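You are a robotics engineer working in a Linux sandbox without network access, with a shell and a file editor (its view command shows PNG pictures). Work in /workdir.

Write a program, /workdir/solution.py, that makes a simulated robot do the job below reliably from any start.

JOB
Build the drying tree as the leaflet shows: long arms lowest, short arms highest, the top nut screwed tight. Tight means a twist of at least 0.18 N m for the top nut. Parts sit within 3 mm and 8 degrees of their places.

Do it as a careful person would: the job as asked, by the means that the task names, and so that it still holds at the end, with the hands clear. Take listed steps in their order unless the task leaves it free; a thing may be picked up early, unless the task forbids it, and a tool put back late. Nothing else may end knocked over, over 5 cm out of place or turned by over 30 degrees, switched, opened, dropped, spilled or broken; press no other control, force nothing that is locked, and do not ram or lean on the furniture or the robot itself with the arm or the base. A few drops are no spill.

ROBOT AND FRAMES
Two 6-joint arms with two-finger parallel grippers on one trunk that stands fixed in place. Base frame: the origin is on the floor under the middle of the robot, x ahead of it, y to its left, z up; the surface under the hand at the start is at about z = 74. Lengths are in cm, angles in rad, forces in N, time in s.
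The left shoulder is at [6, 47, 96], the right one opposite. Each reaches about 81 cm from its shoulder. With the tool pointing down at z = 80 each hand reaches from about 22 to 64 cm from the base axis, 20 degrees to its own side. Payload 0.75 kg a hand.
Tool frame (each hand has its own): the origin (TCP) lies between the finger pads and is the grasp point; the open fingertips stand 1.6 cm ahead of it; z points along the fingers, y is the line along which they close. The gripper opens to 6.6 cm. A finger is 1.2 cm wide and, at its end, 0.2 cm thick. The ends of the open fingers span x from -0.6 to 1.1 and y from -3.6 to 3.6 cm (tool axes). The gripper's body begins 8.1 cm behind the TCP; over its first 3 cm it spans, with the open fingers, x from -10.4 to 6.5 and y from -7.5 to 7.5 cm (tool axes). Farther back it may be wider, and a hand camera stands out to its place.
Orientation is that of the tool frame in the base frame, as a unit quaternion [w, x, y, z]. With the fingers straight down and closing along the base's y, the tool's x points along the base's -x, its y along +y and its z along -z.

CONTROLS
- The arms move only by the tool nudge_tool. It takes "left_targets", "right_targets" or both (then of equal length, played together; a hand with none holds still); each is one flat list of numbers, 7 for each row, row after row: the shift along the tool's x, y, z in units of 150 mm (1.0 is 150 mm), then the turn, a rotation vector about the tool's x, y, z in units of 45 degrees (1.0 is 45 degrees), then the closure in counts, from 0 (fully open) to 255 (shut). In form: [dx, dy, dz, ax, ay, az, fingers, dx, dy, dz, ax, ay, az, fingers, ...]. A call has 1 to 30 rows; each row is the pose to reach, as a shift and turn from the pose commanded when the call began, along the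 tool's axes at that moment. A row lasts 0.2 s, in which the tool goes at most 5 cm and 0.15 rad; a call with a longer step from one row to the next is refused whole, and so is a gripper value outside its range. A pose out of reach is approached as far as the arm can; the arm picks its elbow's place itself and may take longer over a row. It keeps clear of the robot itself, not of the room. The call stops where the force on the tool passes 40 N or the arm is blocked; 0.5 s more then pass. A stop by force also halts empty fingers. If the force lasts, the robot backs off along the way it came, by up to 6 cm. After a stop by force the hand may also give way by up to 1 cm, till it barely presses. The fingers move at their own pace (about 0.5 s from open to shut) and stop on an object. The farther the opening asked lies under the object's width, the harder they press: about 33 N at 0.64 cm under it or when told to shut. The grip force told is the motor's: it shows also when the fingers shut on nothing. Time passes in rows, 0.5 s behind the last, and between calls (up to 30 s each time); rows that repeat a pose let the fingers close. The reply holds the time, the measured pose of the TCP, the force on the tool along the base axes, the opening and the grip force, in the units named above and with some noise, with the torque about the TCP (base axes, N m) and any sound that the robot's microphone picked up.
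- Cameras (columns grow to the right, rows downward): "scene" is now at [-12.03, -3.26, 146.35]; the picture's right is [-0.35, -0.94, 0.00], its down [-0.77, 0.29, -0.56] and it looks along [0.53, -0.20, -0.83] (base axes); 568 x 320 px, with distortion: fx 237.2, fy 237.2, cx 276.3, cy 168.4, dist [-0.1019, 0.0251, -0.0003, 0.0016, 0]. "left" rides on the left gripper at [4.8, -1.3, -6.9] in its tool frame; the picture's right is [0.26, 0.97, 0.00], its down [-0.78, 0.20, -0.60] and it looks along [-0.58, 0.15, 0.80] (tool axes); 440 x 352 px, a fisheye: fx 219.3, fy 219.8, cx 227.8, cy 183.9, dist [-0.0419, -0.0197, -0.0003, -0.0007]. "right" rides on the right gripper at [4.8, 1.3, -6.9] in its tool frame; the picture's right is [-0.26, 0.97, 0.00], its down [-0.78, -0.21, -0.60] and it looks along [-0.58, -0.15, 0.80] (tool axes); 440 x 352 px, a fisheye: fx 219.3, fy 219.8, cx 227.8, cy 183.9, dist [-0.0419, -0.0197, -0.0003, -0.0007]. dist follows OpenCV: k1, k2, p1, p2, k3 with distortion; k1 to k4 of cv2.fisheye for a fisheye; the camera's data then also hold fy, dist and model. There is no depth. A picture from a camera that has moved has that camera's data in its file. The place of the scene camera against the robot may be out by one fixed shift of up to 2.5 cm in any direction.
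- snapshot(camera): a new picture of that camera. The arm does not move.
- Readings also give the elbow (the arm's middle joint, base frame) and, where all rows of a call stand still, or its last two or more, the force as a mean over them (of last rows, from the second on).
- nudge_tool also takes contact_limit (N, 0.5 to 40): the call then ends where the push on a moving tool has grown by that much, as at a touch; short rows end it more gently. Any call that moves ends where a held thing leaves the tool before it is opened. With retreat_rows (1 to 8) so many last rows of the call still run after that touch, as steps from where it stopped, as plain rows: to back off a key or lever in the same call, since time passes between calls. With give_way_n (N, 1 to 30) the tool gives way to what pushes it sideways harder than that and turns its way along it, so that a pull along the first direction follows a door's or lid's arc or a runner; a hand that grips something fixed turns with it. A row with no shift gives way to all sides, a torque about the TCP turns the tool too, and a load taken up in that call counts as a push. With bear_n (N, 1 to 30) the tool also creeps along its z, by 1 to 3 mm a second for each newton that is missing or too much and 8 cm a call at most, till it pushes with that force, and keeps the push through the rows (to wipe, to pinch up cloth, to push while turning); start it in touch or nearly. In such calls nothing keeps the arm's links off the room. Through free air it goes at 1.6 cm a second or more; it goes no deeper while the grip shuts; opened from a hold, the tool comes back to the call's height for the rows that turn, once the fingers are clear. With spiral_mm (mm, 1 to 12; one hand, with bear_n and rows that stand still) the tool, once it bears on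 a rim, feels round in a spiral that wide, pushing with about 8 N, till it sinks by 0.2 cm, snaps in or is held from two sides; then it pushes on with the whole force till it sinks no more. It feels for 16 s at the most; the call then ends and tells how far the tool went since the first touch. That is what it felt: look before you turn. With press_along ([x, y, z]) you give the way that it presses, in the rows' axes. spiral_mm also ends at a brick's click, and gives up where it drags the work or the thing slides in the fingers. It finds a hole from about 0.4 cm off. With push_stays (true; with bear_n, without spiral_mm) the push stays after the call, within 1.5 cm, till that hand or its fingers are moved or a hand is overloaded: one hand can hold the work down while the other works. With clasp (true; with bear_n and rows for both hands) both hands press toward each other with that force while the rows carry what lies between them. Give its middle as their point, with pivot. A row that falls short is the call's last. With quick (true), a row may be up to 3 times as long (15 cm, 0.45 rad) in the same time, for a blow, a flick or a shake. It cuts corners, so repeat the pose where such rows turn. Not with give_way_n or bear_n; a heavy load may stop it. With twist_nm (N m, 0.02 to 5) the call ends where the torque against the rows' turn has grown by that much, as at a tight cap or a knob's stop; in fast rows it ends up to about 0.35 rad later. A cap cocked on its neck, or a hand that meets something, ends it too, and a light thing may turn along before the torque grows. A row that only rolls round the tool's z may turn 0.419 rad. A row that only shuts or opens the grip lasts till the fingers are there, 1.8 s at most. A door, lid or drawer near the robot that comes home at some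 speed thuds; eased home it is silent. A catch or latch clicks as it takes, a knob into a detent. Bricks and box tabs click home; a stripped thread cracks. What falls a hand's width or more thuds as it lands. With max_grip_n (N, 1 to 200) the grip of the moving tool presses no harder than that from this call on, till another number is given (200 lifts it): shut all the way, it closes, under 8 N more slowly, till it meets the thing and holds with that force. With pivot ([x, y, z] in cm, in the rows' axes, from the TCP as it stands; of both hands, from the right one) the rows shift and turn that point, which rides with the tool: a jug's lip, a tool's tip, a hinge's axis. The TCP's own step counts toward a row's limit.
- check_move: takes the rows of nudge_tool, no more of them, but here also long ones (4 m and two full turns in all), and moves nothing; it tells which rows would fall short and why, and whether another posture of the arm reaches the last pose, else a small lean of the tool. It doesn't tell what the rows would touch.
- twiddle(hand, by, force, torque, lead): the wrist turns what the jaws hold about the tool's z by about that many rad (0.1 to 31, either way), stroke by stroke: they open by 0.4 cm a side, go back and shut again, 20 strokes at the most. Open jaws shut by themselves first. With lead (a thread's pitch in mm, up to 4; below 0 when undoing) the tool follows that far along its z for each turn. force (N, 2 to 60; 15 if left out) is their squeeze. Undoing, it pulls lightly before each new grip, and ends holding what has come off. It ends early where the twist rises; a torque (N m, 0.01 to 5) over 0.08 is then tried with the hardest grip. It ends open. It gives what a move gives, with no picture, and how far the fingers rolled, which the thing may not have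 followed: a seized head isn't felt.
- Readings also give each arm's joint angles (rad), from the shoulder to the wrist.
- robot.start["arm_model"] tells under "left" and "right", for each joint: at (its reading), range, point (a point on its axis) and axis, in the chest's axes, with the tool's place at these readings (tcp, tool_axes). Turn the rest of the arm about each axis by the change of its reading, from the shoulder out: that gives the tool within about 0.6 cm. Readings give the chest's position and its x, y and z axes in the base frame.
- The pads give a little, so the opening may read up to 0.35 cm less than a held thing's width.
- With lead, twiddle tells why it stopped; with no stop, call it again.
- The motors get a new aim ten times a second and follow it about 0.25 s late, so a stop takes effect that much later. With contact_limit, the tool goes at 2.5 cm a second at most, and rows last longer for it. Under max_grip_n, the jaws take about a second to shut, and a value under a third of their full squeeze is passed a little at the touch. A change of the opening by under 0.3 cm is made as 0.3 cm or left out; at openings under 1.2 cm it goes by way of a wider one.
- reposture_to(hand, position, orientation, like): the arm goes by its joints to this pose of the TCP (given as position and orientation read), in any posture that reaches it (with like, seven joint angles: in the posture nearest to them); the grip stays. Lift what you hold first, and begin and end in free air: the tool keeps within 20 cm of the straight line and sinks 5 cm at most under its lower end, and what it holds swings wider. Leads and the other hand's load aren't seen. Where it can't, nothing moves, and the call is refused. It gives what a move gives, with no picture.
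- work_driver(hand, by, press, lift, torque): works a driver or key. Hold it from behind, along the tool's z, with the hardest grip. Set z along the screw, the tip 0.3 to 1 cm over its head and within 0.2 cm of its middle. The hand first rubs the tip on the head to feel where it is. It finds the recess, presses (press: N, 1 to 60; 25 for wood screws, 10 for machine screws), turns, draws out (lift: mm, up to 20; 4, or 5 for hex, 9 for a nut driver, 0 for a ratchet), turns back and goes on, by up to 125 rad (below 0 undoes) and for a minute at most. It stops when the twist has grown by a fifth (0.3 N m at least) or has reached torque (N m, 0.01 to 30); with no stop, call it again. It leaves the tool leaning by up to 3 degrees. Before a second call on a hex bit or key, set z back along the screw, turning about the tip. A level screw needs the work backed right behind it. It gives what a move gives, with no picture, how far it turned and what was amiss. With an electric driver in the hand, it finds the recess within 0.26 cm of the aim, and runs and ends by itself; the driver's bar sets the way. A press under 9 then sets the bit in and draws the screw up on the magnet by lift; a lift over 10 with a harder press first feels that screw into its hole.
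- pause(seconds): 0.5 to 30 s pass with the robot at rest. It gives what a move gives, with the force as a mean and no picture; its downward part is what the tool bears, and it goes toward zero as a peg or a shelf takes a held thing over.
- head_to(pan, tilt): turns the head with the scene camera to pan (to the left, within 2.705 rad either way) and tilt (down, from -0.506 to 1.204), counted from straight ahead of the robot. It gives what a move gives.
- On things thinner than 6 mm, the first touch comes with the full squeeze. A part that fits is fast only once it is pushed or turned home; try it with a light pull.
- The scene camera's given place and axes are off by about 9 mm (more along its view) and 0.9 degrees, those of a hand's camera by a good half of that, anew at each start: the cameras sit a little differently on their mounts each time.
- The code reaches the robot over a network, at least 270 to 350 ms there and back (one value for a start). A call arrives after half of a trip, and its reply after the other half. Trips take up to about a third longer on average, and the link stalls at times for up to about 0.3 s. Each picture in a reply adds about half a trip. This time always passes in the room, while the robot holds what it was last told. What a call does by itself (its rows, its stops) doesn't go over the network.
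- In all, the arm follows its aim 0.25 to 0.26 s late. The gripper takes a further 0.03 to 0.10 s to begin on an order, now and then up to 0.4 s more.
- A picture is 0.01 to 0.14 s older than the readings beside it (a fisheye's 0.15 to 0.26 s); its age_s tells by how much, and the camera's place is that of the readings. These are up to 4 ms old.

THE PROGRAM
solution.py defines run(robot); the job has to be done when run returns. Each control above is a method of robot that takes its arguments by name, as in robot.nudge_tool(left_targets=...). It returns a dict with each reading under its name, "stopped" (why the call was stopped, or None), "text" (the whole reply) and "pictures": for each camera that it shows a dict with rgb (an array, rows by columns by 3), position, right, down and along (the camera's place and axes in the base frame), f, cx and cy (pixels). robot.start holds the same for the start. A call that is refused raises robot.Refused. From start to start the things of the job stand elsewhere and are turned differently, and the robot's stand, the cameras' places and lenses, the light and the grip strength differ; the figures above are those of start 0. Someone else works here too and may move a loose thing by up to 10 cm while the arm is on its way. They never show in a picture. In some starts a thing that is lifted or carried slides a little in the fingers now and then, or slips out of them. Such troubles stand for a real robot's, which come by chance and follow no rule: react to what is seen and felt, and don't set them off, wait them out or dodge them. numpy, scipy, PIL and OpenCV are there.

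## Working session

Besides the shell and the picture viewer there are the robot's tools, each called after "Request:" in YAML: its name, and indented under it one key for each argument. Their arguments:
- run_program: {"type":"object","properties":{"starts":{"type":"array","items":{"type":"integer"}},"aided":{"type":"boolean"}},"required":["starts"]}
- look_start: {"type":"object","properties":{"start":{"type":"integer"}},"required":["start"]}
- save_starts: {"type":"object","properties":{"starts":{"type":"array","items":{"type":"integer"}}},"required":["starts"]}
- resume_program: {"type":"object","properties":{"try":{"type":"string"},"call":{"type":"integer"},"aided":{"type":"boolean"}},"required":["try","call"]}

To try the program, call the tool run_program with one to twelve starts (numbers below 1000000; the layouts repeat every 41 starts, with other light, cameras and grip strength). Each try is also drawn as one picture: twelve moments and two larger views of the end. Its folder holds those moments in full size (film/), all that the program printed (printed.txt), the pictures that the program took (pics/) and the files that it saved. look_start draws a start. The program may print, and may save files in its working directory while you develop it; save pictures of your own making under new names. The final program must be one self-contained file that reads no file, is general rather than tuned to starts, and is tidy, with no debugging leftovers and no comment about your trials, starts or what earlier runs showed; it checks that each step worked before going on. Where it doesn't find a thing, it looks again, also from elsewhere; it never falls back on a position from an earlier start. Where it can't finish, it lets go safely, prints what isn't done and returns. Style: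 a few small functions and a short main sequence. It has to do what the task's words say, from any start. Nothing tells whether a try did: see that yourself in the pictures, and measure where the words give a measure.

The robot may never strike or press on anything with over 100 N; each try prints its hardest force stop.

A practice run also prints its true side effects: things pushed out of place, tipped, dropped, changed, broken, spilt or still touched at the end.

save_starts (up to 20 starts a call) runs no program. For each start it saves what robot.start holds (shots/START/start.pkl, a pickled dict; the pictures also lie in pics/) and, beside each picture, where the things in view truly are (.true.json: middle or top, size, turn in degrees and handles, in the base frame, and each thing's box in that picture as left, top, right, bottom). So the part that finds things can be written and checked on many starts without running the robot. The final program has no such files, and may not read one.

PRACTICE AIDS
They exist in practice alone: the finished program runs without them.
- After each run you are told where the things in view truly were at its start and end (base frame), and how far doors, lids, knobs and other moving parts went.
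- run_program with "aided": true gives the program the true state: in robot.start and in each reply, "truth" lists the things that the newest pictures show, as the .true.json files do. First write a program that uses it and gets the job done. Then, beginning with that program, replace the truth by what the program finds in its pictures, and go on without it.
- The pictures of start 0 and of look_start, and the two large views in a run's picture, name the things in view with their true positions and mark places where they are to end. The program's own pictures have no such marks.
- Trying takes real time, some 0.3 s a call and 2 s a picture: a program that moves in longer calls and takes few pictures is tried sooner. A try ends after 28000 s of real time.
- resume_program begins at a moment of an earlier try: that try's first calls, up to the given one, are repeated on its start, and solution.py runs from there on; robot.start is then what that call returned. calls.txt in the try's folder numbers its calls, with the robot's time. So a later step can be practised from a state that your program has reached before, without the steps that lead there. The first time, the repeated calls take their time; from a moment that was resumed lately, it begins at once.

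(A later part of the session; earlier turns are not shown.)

```bash
cd /workdir && ls -la . src dev && wc -l src/*.py dev/*.py
```

```text
.:
total 108
drwxr-xr-x 10 agent agent  4096 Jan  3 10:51 .
drwxr-xr-x 22 root  root   4096 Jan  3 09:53 ..
drwxr-xr-x  2 agent agent  4096 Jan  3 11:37 __pycache__
drwxr-xr-x  2 agent agent  4096 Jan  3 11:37 dev
drwxr-xr-x  2 agent agent  4096 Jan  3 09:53 pics
drwxr-xr-x 35 agent agent  4096 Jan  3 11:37 runs
drwxr-xr-x 46 agent agent  4096 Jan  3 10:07 shots
-rw-r--r--  1 agent agent 58076 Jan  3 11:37 solution.py
drwxr-xr-x  2 agent agent  4096 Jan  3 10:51 src
drwxr-xr-x  3 agent agent  4096 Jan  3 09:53 start0
drwxr-xr-x  2 agent agent  4096 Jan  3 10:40 tmp

dev:
total 140
drwxr-xr-x  2 agent agent 4096 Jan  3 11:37 .
drwxr-xr-x 10 agent agent 4096 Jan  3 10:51 ..
-rw-r--r--  1 agent agent 3618 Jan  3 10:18 base0.py
-rwxr-xr-x  1 agent agent  319 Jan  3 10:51 build.sh
-rw-r--r--  1 agent agent 1197 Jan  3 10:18 c1.py
-rw-r--r--  1 agent agent  931 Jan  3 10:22 c2.py
-rw-r--r--  1 agent agent 1599 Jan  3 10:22 c3.py
-rw-r--r--  1 agent agent 1909 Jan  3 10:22 c4.py
-rw-r--r--  1 agent agent 1110 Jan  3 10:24 c5.py
-rw-r--r--  1 agent agent 4677 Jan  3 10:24 c6.py
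-rw-r--r--  1 agent agent 1635 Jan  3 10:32 c7.py
-rw-r--r--  1 agent agent 1736 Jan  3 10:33 c8.py
-rw-r--r--  1 agent agent 2707 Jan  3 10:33 c9.py
-rw-r--r--  1 agent agent 4098 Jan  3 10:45 dims.py
-rw-r--r--  1 agent agent  500 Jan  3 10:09 e1.py
-rw-r--r--  1 agent agent 1759 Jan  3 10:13 e2.py
-rw-r--r--  1 agent agent 2180 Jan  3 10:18 e3.py
-rw-r--r--  1 agent agent 2034 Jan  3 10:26 e4.py
-rw-r--r--  1 agent agent  904 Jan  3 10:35 e5.py
-rw-r--r--  1 agent agent  259 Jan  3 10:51 e6.py
-rw-r--r--  1 agent agent 1069 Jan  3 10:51 fake.py
-rw-r--r--  1 agent agent 1001 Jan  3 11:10 j1.py
-rw-r--r--  1 agent agent  617 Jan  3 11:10 j2.py
-rw-r--r--  1 agent agent  852 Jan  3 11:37 j3.py
-rw-r--r--  1 agent agent 3551 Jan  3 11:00 lib.py
-rw-r--r--  1 agent agent 2272 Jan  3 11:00 logbot.py
-rw-r--r--  1 agent agent  882 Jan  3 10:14 mont.py
-rw-r--r--  1 agent agent 7671 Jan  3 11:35 t0.py
-rw-r--r--  1 agent agent  718 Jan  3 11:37 t1.py
-rw-r--r--  1 agent agent 8578 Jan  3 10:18 vis0.py

src:
total 72
drwxr-xr-x  2 agent agent 4096 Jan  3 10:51 .
drwxr-xr-x 10 agent agent 4096 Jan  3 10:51 ..
-rw-r--r--  1 agent agent 4238 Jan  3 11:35 p1_geometry.py
-rw-r--r--  1 agent agent 5499 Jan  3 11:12 p2_shapes.py
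-rw-r--r--  1 agent agent 9507 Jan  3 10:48 p3_vision.py
-rw-r--r--  1 agent agent 7570 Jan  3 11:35 p4_hand.py
-rw-r--r--  1 agent agent 4740 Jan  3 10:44 p5_calibrate.py
-rw-r--r--  1 agent agent 7004 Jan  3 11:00 p6_find.py
-rw-r--r--  1 agent agent 8857 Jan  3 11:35 p7_scene.py
   126 src/p1_geometry.py
   111 src/p2_shapes.py
   168 src/p3_vision.py
   133 src/p4_hand.py
    86 src/p5_calibrate.py
   151 src/p6_find.py
   172 src/p7_scene.py
    78 dev/base0.py
    18 dev/c1.py
    16 dev/c2.py
    26 dev/c3.py
    31 dev/c4.py
    19 dev/c5.py
    63 dev/c6.py
    24 dev/c7.py
    25 dev/c8.py
    35 dev/c9.py
    57 dev/dims.py
    12 dev/e1.py
    36 dev/e2.py
    37 dev/e3.py
    35 dev/e4.py
    17 dev/e5.py
     6 dev/e6.py
    16 dev/fake.py
    17 dev/j1.py
     8 dev/j2.py
    15 dev/j3.py
    57 dev/lib.py
    40 dev/logbot.py
    15 dev/mont.py
   101 dev/t0.py
    11 dev/t1.py
   132 dev/vis0.py
  1894 total
```

```bash
cd /workdir && cat src/p1_geometry.py src/p2_shapes.py src/p3_vision.py
```

```text
"""Builds the drying tree: foot, dish, three storeys (post, hub, four arms) and the top nut.

Lengths are in cm and angles in rad. A pose is a 4x4 matrix in the base frame. Every part is found
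by fitting its edges in the hand cameras' pictures; every move is checked against all known parts.
"""
import itertools
from contextlib import suppress
from functools import cached_property

import cv2
import numpy as np
from scipy import ndimage
from scipy.linalg import block_diag
from scipy.optimize import least_squares
from scipy.spatial.distance import cdist

TABLE = 74.0


class Trouble(Exception):
    """A step did not work."""


class NoWay(Trouble):
    """A move was not begun, as things stand in its way."""


# ------------------------------------------------------------------ poses and the arms' geometry

def pose(place=(0, 0, 0), turn=(0, 0, 0)):
    """The pose with this place and this rotation (a vector or a matrix)."""
    T = np.eye(4)
    T[:3, 3] = place
    T[:3, :3] = turn if np.ndim(turn) == 2 else cv2.Rodrigues(np.array(turn, float))[0]
    return T


def spin(axis, angle):
    """A turn about the x (0), y (1) or z (2) axis."""
    T, i, j = np.eye(4), (axis + 1) % 3, (axis + 2) % 3
    T[i, i] = T[j, j] = np.cos(angle)
    T[j, i] = np.sin(angle)
    T[i, j] = -T[j, i]
    return T


def inverse(T):
    return pose(-T[:3, :3].T @ T[:3, 3], T[:3, :3].T)


def carry(T, points):
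    return np.asarray(points, float) @ T[:3, :3].T + T[:3, 3]


def screw(T):
    """A pose as six numbers: its place and its rotation vector."""
    return np.r_[T[:3, 3], cv2.Rodrigues(T[:3, :3].copy())[0].ravel()]


def unscrew(x):
    return pose(x[:3], x[3:6])


def gap(A, B):
    """The shift and the turn, along the base axes, that lead from pose A to pose B."""
    return screw(pose(B[:3, 3] - A[:3, 3], B[:3, :3] @ A[:3, :3].T))


def raised(T, height):
    return pose((0, 0, height)) @ T


def length(v):
    return np.linalg.norm(v, axis=-1)


def unit(v):
    return v / (length(v)[..., None] + 1e-12)


DOWN = spin(1, np.pi)
MIRROR = {"right": np.eye(4), "left": np.diag([1.0, -1, 1, 1])}
SHOULDER, UPPER_ARM, FOREARM, HAND = pose((6, -47, 96)), pose((6, 0, 30)), pose((0, 0, 30)), pose((0, 0, 20))
JOINT_LOW = np.array([-1.6, -1.2, 0.53, -2.7, 0.3, -2.95])
JOINT_HIGH = np.array([2.2, 1.17, 2.9, 2.7, 2.1, 2.95])


def links(side, q):
    """The poses of the elbow, the wrist and the tool at the joint angles q."""
    elbow = SHOULDER @ spin(2, q[0]) @ spin(1, q[1]) @ UPPER_ARM
    wrist = elbow @ spin(1, q[2]) @ FOREARM
    tool = wrist @ spin(2, q[3]) @ spin(1, q[4]) @ spin(2, q[5]) @ HAND
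    return [MIRROR[side] @ T @ MIRROR[side] for T in (elbow, wrist, tool)]


def tool_at(side, q):
    return links(side, q)[2]


def joints_for(side, T):
    """The joint angles for a tool pose; the arm is left stretched where the pose is too far."""
    T = MIRROR[side] @ T @ MIRROR[side]
    wrist = T[:3, 3] - HAND[2, 3] * T[:3, 2] - SHOULDER[:3, 3]
    upper, fore, crank = length(UPPER_ARM[:3, 3]), FOREARM[2, 3], np.arctan2(UPPER_ARM[0, 3], UPPER_ARM[2, 3])
    bend = np.arccos(np.clip((wrist @ wrist - upper ** 2 - fore ** 2) / (2 * upper * fore), -1, 1))
    waist = np.arctan2(wrist[1], wrist[0])
    lean = np.arctan2(length(wrist[:2]), wrist[2]) - np.arctan2(fore * np.sin(bend), upper + fore * np.cos(bend))
    M = (spin(2, waist) @ spin(1, lean + bend)).T @ T
    return np.array([waist, lean - crank, bend + crank, np.arctan2(M[1, 2], M[0, 2]),
                     np.arccos(np.clip(M[2, 2], -1, 1)), np.arctan2(M[2, 1], -M[2, 0])])


def joint_room(q):
    """How far the joints are from their nearest limit; below zero the posture is out of reach."""
    return min((q - JOINT_LOW).min(), (JOINT_HIGH - q).min())


def jacobian(side, q, held=np.eye(4)):
    """How a pose that rides with the tool moves with each joint (6 x 6, base axes)."""
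    T = tool_at(side, q) @ held
    return np.array([gap(T, tool_at(side, q + step) @ held) for step in np.eye(6) * 1e-4]).T / 1e-4


def looking(place, heading, pitch=0.0, roll=0.0):
    """A downward tool pose whose camera faces the heading; pitch lifts its gaze."""
    return pose(place) @ spin(2, heading) @ spin(1, -pitch) @ spin(0, roll) @ DOWN


# ------------------------------------------------------------------ the shapes of the parts

def ring(radius, corners=32):
    angles = (np.arange(corners) + 0.5) * 2 * np.pi / corners
    return np.c_[np.cos(angles), np.sin(angles)] * radius / np.cos(np.pi / corners)


def square(long, wide=None, middle=(0, 0)):
    return np.array([[1, 1], [-1, 1], [-1, -1], [1, -1]]) * [long / 2, (wide or long) / 2] + middle


def layer(height, outline):
    return np.c_[outline, np.full(len(outline), height)]


UP = np.array([0.0, 0, 1])
SLABS = np.array([spin(2, k * np.pi / 8)[:3, 0] for k in range(8)] + [UP])


class Shape:
    """Convex solids, each a stack of (height, outline), and the rims of hollows in the first one.

    A solid's bulk is where its slabs cross. Its edges are sampled: place, direction and the two faces.
    """

    def __init__(self, colour, solids, hollows=(), turns=4):
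        self.colour, self.turns = colour, turns
        solids = [[layer(*level) for level in solid] for solid in solids]
        spans = [np.vstack(solid) @ SLABS.T for solid in solids]
        self.low, self.high = np.array([s.min(0) for s in spans]), np.array([s.max(0) for s in spans])
        edges = [(*edge, k) for k, solid in enumerate(solids) for edge in self.edges_of(solid)]
        for rim in (layer(*hollow) for hollow in hollows):
            edges += [(a, b, UP, unit(np.cross(UP, b - a)), False, 0) for a, b in zip(rim, np.roll(rim, -1, 0))]
        samples = [(a + (b - a) * (i + 0.5) / n, unit(b - a), *rest) for a, b, *rest in edges
                   for n in [max(1, round(length(b - a) / 0.25))] for i in range(n)]
        self.points, self.along, self.face, self.next_face, self.rounded, self.solid = map(np.array, zip(*samples))
        self.middle = (self.points.min(0) + self.points.max(0)) / 2
        self.skin = self.points[np.unique(np.round(self.points / 0.9), axis=0, return_index=True)[1]]

    @staticmethod
    def edges_of(layers):
        sides = [unit(np.cross(np.roll(a, -1, 0) - a, b - a)) for a, b in zip(layers, layers[1:])]
        caps = np.tile(UP, (len(layers[0]), 1))
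        for corners, below, above in zip(layers, [-caps] + sides, sides + [caps]):
            yield from zip(corners, np.roll(corners, -1, 0), below, above, itertools.repeat(False))
        for a, b, side in zip(layers, layers[1:], sides):
            yield from zip(a, b, np.roll(side, 1, 0), side, itertools.repeat(len(a) > 8))


def column(outline, bottom, top):
    return [(bottom, outline), (top, outline)]


def arm_shape(long):
    """Its origin is where the peg leaves the bar; the bar runs along x. Rounded edges look a little slimmer."""
    return Shape("wood", [column(square(long - 0.08, 1.12, (long / 2 - 0.6, 0)), 0.04, 1.16),
                          [(-1.8, square(0.55))] + column(square(0.9), -1.55, 0.04),
                          column(square(0.92, 0.88, (long - 1.1, 0)), 1.16, 2.07)], turns=1)


HOLES = [spin(2, k * np.pi / 2) @ pose((2.06, 0, 2.0)) for k in range(4)]
SHAPES = {
    "foot": Shape("dark", [column(ring(8, 64), 0, 0.9) + [(1.2, ring(7.7, 64))], column(ring(1.3), 1.2, 3.0), column(square(1.2), 3.0, 5.8)]),
    "dish": Shape("green", [[(0, ring(6.6, 64)), (1.4, ring(7.1, 64))]],
                  [(1.4, ring(6.4, 64)), (1.7, ring(1.8)), (1.7, ring(1.35))], turns=0),
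    "post": Shape("pale", [column(ring(1.3), 0, 7.5), column(square(1.2), 7.5, 12.3)]),
    "top post": Shape("pale", [column(ring(1.3), 0, 7.5), column(square(1.16), 7.5, 9.55), column(ring(0.4, 16), 9.55, 10.9)]),
    "hub": Shape("green", [column(ring(2.95, 8), 0, 2.0)],
                 [(2.0, square(1.24))] + [(2.0, square(0.93, 0.93, hole[:2, 3])) for hole in HOLES]),
    "nut": Shape("green", [column(ring(1.15), 0, 1.95), column(ring(1.7), 1.95, 3.15) + [(3.7, ring(1.2))]], turns=0),
    "long arm": arm_shape(18.6), "medium arm": arm_shape(15.6), "short arm": arm_shape(12.6),
}
NEEDED = {"foot": 1, "dish": 1, "post": 2, "top post": 1, "hub": 3, "nut": 1, "long arm": 4, "medium arm": 4, "short arm": 4}


class Part:
    def __init__(self, kind, T):
        self.kind, self.shape, self.T = kind, SHAPES[kind], T

    @property
    def middle(self):
        return carry(self.T, self.shape.middle)


class Bulk:
    """The space that some parts take up."""

    def __init__(self, parts):
        self.axes, self.low, self.high = np.zeros((0, 9, 3)), np.zeros((0, 9)), np.zeros((0, 9))
        for part in parts:
            axes = SLABS @ part.T[:3, :3].T
            self.axes = np.r_[self.axes, [axes] * len(part.shape.low)]
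            self.low = np.r_[self.low, part.shape.low + axes @ part.T[:3, 3]]
            self.high = np.r_[self.high, part.shape.high + axes @ part.T[:3, 3]]

    def across(self, points):
        return (points @ self.axes.reshape(-1, 3).T).reshape(len(points), *self.low.shape)

    def distance(self, points):
        """How far at least each point is from the nearest solid; below zero it is inside."""
        at = self.across(points)
        return np.maximum(self.low - at, at - self.high).max(2).min(1, initial=99)

    def hides(self, points, eye, margin):
        """Which solid, grown by the margin, stands between which point and the eye."""
        at = self.across(points)
        way = self.across(eye[None]) - at + 1e-9
        first, second = (self.low - margin - at) / way, (self.high + margin - at) / way
        return np.minimum(first, second).max(2).clip(0) < np.maximum(first, second).min(2).clip(None, 1)


# ------------------------------------------------------------------ pictures

FINGER_OUTLINE = np.array([[2.2, 3.5, -5.4], [1.517, 1.638, -1.65], [0.91, 0, 1.745],
                           [-0.091, -0.048, 1.582], [-2.033, 0.502, -3.65], [-3.2, 0.85, -7]])


def camera_pose(picture):
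    u, _, v = np.linalg.svd(np.c_[picture["right"], picture["down"], picture["along"]])
    return pose(picture["position"], u @ v)


def pick_out(image, pixels):
    pixels = np.asarray(pixels, np.float32)
    flat = np.r_[pixels.reshape(-1, 2), np.zeros((-pixels[..., 0].size % 1024 + 1024, 2), np.float32)].reshape(-1, 1024, 2)
    values = cv2.remap(image, flat, None, cv2.INTER_LINEAR).reshape(-1, *image.shape[2:])
    return values[:pixels[..., 0].size].reshape(pixels.shape[:-1] + image.shape[2:])


def ramp(value, start, end):
    return np.clip((value - start) / (end - start), 0, 1)


class View:
    """One picture of a hand's fisheye camera, with the pose that it was taken from."""

    def __init__(self, picture, hand, balls=()):
        self.hand, self.width, self.balls = hand, hand.width, balls
        self.read = joints_for(hand.side, camera_pose(picture) @ inverse(hand.stated_mount))
        self.rgb = cv2.GaussianBlur(picture["rgb"].astype(np.float32), (0, 0), 0.6)
        self.focus, self.centre = np.array([picture["f"], picture["fy"]]), np.array([picture["cx"], picture["cy"]])
        self.bend = np.array(picture["dist"], float)
        self.place()

    def place(self):
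        self.T = tool_at(self.hand.side, self.read + self.hand.offset) @ self.hand.mount

    @property
    def eye(self):
        return self.T[:3, 3]

    def project(self, points, T=None):
        x, y, z = np.moveaxis(carry(inverse(self.T if T is None else T), points), -1, 0)
        off = np.hypot(x, y) + 1e-9
        angle = np.minimum(np.arctan2(off, z), 1.5)
        scale = angle * np.polyval(np.r_[self.bend[::-1], 1], angle * angle) / off
        return np.stack([x * scale, y * scale], -1) * self.focus + self.centre

    def onto(self, pixels, height):
        """Where the rays through some pixels meet a level plane."""
        flat = cv2.fisheye.undistortPoints(((pixels - self.centre) / self.focus)[None], np.eye(3), self.bend)[0]
        rays = layer(1, flat) @ self.T[:3, :3].T
        return self.eye + rays * ((height - self.eye[2]) / np.minimum(rays[:, 2], -1e-3))[:, None]

    def fingers(self, steps=12):
        """The outlines of the two fingers in the tool's frame."""
        outline = np.vstack([np.linspace(a, b, steps) for a, b in zip(FINGER_OUTLINE, FINGER_OUTLINE[1:])])
        return [(outline + [0, self.width / 2, 0]) * [1, sign, 1] for sign in (1, -1)]

    @cached_property
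    def clear(self):
        """1 where the picture shows the room, 0 where it shows the robot or nothing."""
        rows, columns = np.indices(self.rgb.shape[:2])
        clear = np.uint8(np.hypot(columns - self.centre[0], rows - self.centre[1]) < 0.97 * self.focus[0])
        for outline, sign in zip(self.fingers(), (1, -1)):
            outline = np.r_[outline, np.linspace([-3.2, 6 * sign, -8], [2.2, 9 * sign, -6], 8)]
            cv2.fillPoly(clear, [np.int32(self.project(outline, self.hand.mount).round())], 0)
        for *middle, radius in self.balls:
            size = self.focus[0] * (radius + 0.25) / max(length(middle - self.eye), radius)
            cv2.circle(clear, np.int32(self.project(middle)), int(size), 0, -1)
        return cv2.erode(clear, np.ones((5, 5)), borderValue=0).astype(np.float32)

    @cached_property
    def colours(self):
        """How well each pixel fits each colour, judged against the colour of the table."""
        red, green, blue = np.moveaxis(np.log((self.rgb + 8) / (self.hand.white + 8)), -1, 0)
        warm, leafy, light = red - blue, green - (red + blue) / 2, (red + green + blue) / 3
        maps = {"green": ramp(leafy - 0.12 * warm.clip(0), 0.08, 0.18),
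                "wood": ramp(warm, 0.24, 0.42) * ramp(light, -1.0, -0.7) * ramp(leafy, -0.02, 0.02),
                "rack": ramp(warm, 0.16, 0.3) * ramp(light, -0.5, -0.8) * ramp(leafy, 0.03, -0.01)}
        grey = 1 - np.maximum.reduce(list(maps.values()))
        maps.update(dark=grey * ramp(light, -0.3, -0.5), pale=grey * ramp(light, -0.9, -0.6), black=grey * ramp(light, -1.0, -1.2))
        maps["edge"] = ramp(length(np.dstack([cv2.Sobel(self.rgb, -1, *way) / 8 for way in ((1, 0), (0, 1))])), 2.5, 6)
        return {name: np.float32(share) for name, share in maps.items()}


# ------------------------------------------------------------------ fitting parts to pictures

def outline_of(part, view, others=()):
    """The edge samples that the camera sees: place, outward normal, direction, and whether it is a silhouette."""
    shape, eye = part.shape, carry(inverse(part.T), view.eye)
    sight = eye - shape.points
    front, next_front = (sight * shape.face).sum(1) > 0, (sight * shape.next_face).sum(1) > 0
    seen = np.flatnonzero(np.where(shape.rounded, front != next_front, front | next_front))
    normal = unit(np.cross(sight[seen], shape.along[seen]))
    normal *= np.sign((normal * (shape.face + shape.next_face)[seen]).sum(1))[:, None]
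    points, turn = carry(part.T, shape.points[seen]), part.T[:3, :3].T
    hidden = Bulk([part]).hides(points, view.eye, -0.02)
    hidden[np.arange(len(seen)), shape.solid[seen]] = False
    keep = ~hidden.any(1) & (pick_out(view.clear, view.project(points)) > 0.99)
    keep[keep] = ~Bulk([other for other in others if other is not part]).hides(points[keep], view.eye, 0.05).any(1)
    return points[keep], normal[keep] @ turn, shape.along[seen][keep] @ turn, (front != next_front)[seen][keep]


def edges_near(part, view, others, reach):
    """Looks for the part's edges within so many pixels: samples, normals, misses (cm), pixels per cm, trust."""
    points, normal, along, silhouette = outline_of(part, view, others)
    pixels = view.project(points)
    outward = (view.project(points + 0.01 * normal) - pixels) / 0.01
    steps = np.arange(-reach - 2, reach + 2.1, 0.5)
    line = pixels[:, None] + steps[:, None] * unit(outward)[:, None]
    aside = unit(view.project(points + 0.01 * along) - pixels)[:, None]
    profile = sum(pick_out(view.rgb, line + k * aside) for k in (-1, 0, 1)) / 3
    slope = length(profile[:, 2:] - profile[:, :-2])
    before, peak, after = slope[:, 2:-4], slope[:, 3:-3], slope[:, 4:-2]
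    own = pick_out(view.colours["pale" if part.kind == "foot" else part.shape.colour], line)
    if part.kind == "foot":
        own = np.where((carry(inverse(part.T), points)[:, 2] > 1.1)[:, None], own, pick_out(view.colours["dark"], line))
    inside, outside = own[:, 1:-7], own[:, 7:-1] * silhouette[:, None]
    score = (np.sqrt(peak) * (peak >= before) * (peak >= after) * np.exp(-0.7 * (steps[4:-4] / reach) ** 2)
             * (0.1 + inside) * (1 - 0.5 * outside))
    best = np.arange(len(points)), score.argmax(1)
    found = steps[4:-4][best[1]] + 0.25 * (before - after)[best] / np.minimum((before - 2 * peak + after)[best], -1e-6)
    trust = ramp(peak[best], 3, 14) * inside[best] * (score[best] > 0)
    return points, normal, found / length(outward), length(outward), trust


def leeway(shift, turn, axes=np.eye(3)):
    """How far a pose may be off along and about some axes, as a covariance in the base frame."""
    spread = np.kron(np.eye(2), axes) * np.r_[np.broadcast_to(shift, 3), np.broadcast_to(turn, 3)]
    return spread @ spread.T


def nudged(T, about, step):
    return pose(about + step[:3], step[3:]) @ pose(-about) @ T


def fit(parts, views, part_leeway, view_leeway, others=(), reaches=(6, 4, 2.5, 1.5, 1.5)):
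    """Moves parts and views within their leeway till the edges agree; gives how the views were moved."""
    prior = np.linalg.inv(block_diag(*part_leeway, *(view_leeway or [leeway(1e-4, 1e-5)] * len(views))))
    moved = np.zeros(len(prior))
    for reach in reaches:
        terms = []
        for (i, part), (j, view) in itertools.product(enumerate(parts), enumerate(views, len(parts))):
            points, normal, miss, scale, trust = edges_near(part, view, others, reach)
            rows = np.c_[normal, np.cross(points - part.middle, normal), -normal, -np.cross(points - view.eye, normal)]
            terms.append((np.r_[6 * i:6 * i + 6, 6 * j:6 * j + 6], rows * scale[:, None], miss * scale, trust))
        step = np.zeros(len(prior))
        for softness in (reach, reach / 2, reach / 3, reach / 4):
            matrix, pull = prior.copy(), -prior @ moved
            for index, rows, miss, trust in terms:
                weighted = rows.T * (trust / (1 + ((miss - rows @ step[index]) / softness) ** 2))
                matrix[np.ix_(index, index)] += weighted @ rows
                pull[index] += weighted @ miss
            step = np.linalg.solve(matrix, pull)
        moved += step
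        for thing, about, its_step in zip([*parts, *views], [p.middle for p in parts] + [v.eye for v in views],
                                          step.reshape(-1, 6)):
            thing.T = nudged(thing.T, about, its_step)
    return moved[6 * len(parts):]


def support(part, views, others=()):
    """How many of the part's edge samples the pictures bear out, and how many they should show."""
    sightings = [edges_near(part, view, others, 1.5) for view in views]
    return (sum((trust * ramp(abs(miss * scale), 1.4, 0.7)).sum() for _, _, miss, scale, trust in sightings),
            sum(len(sighting[0]) for sighting in sightings))
```

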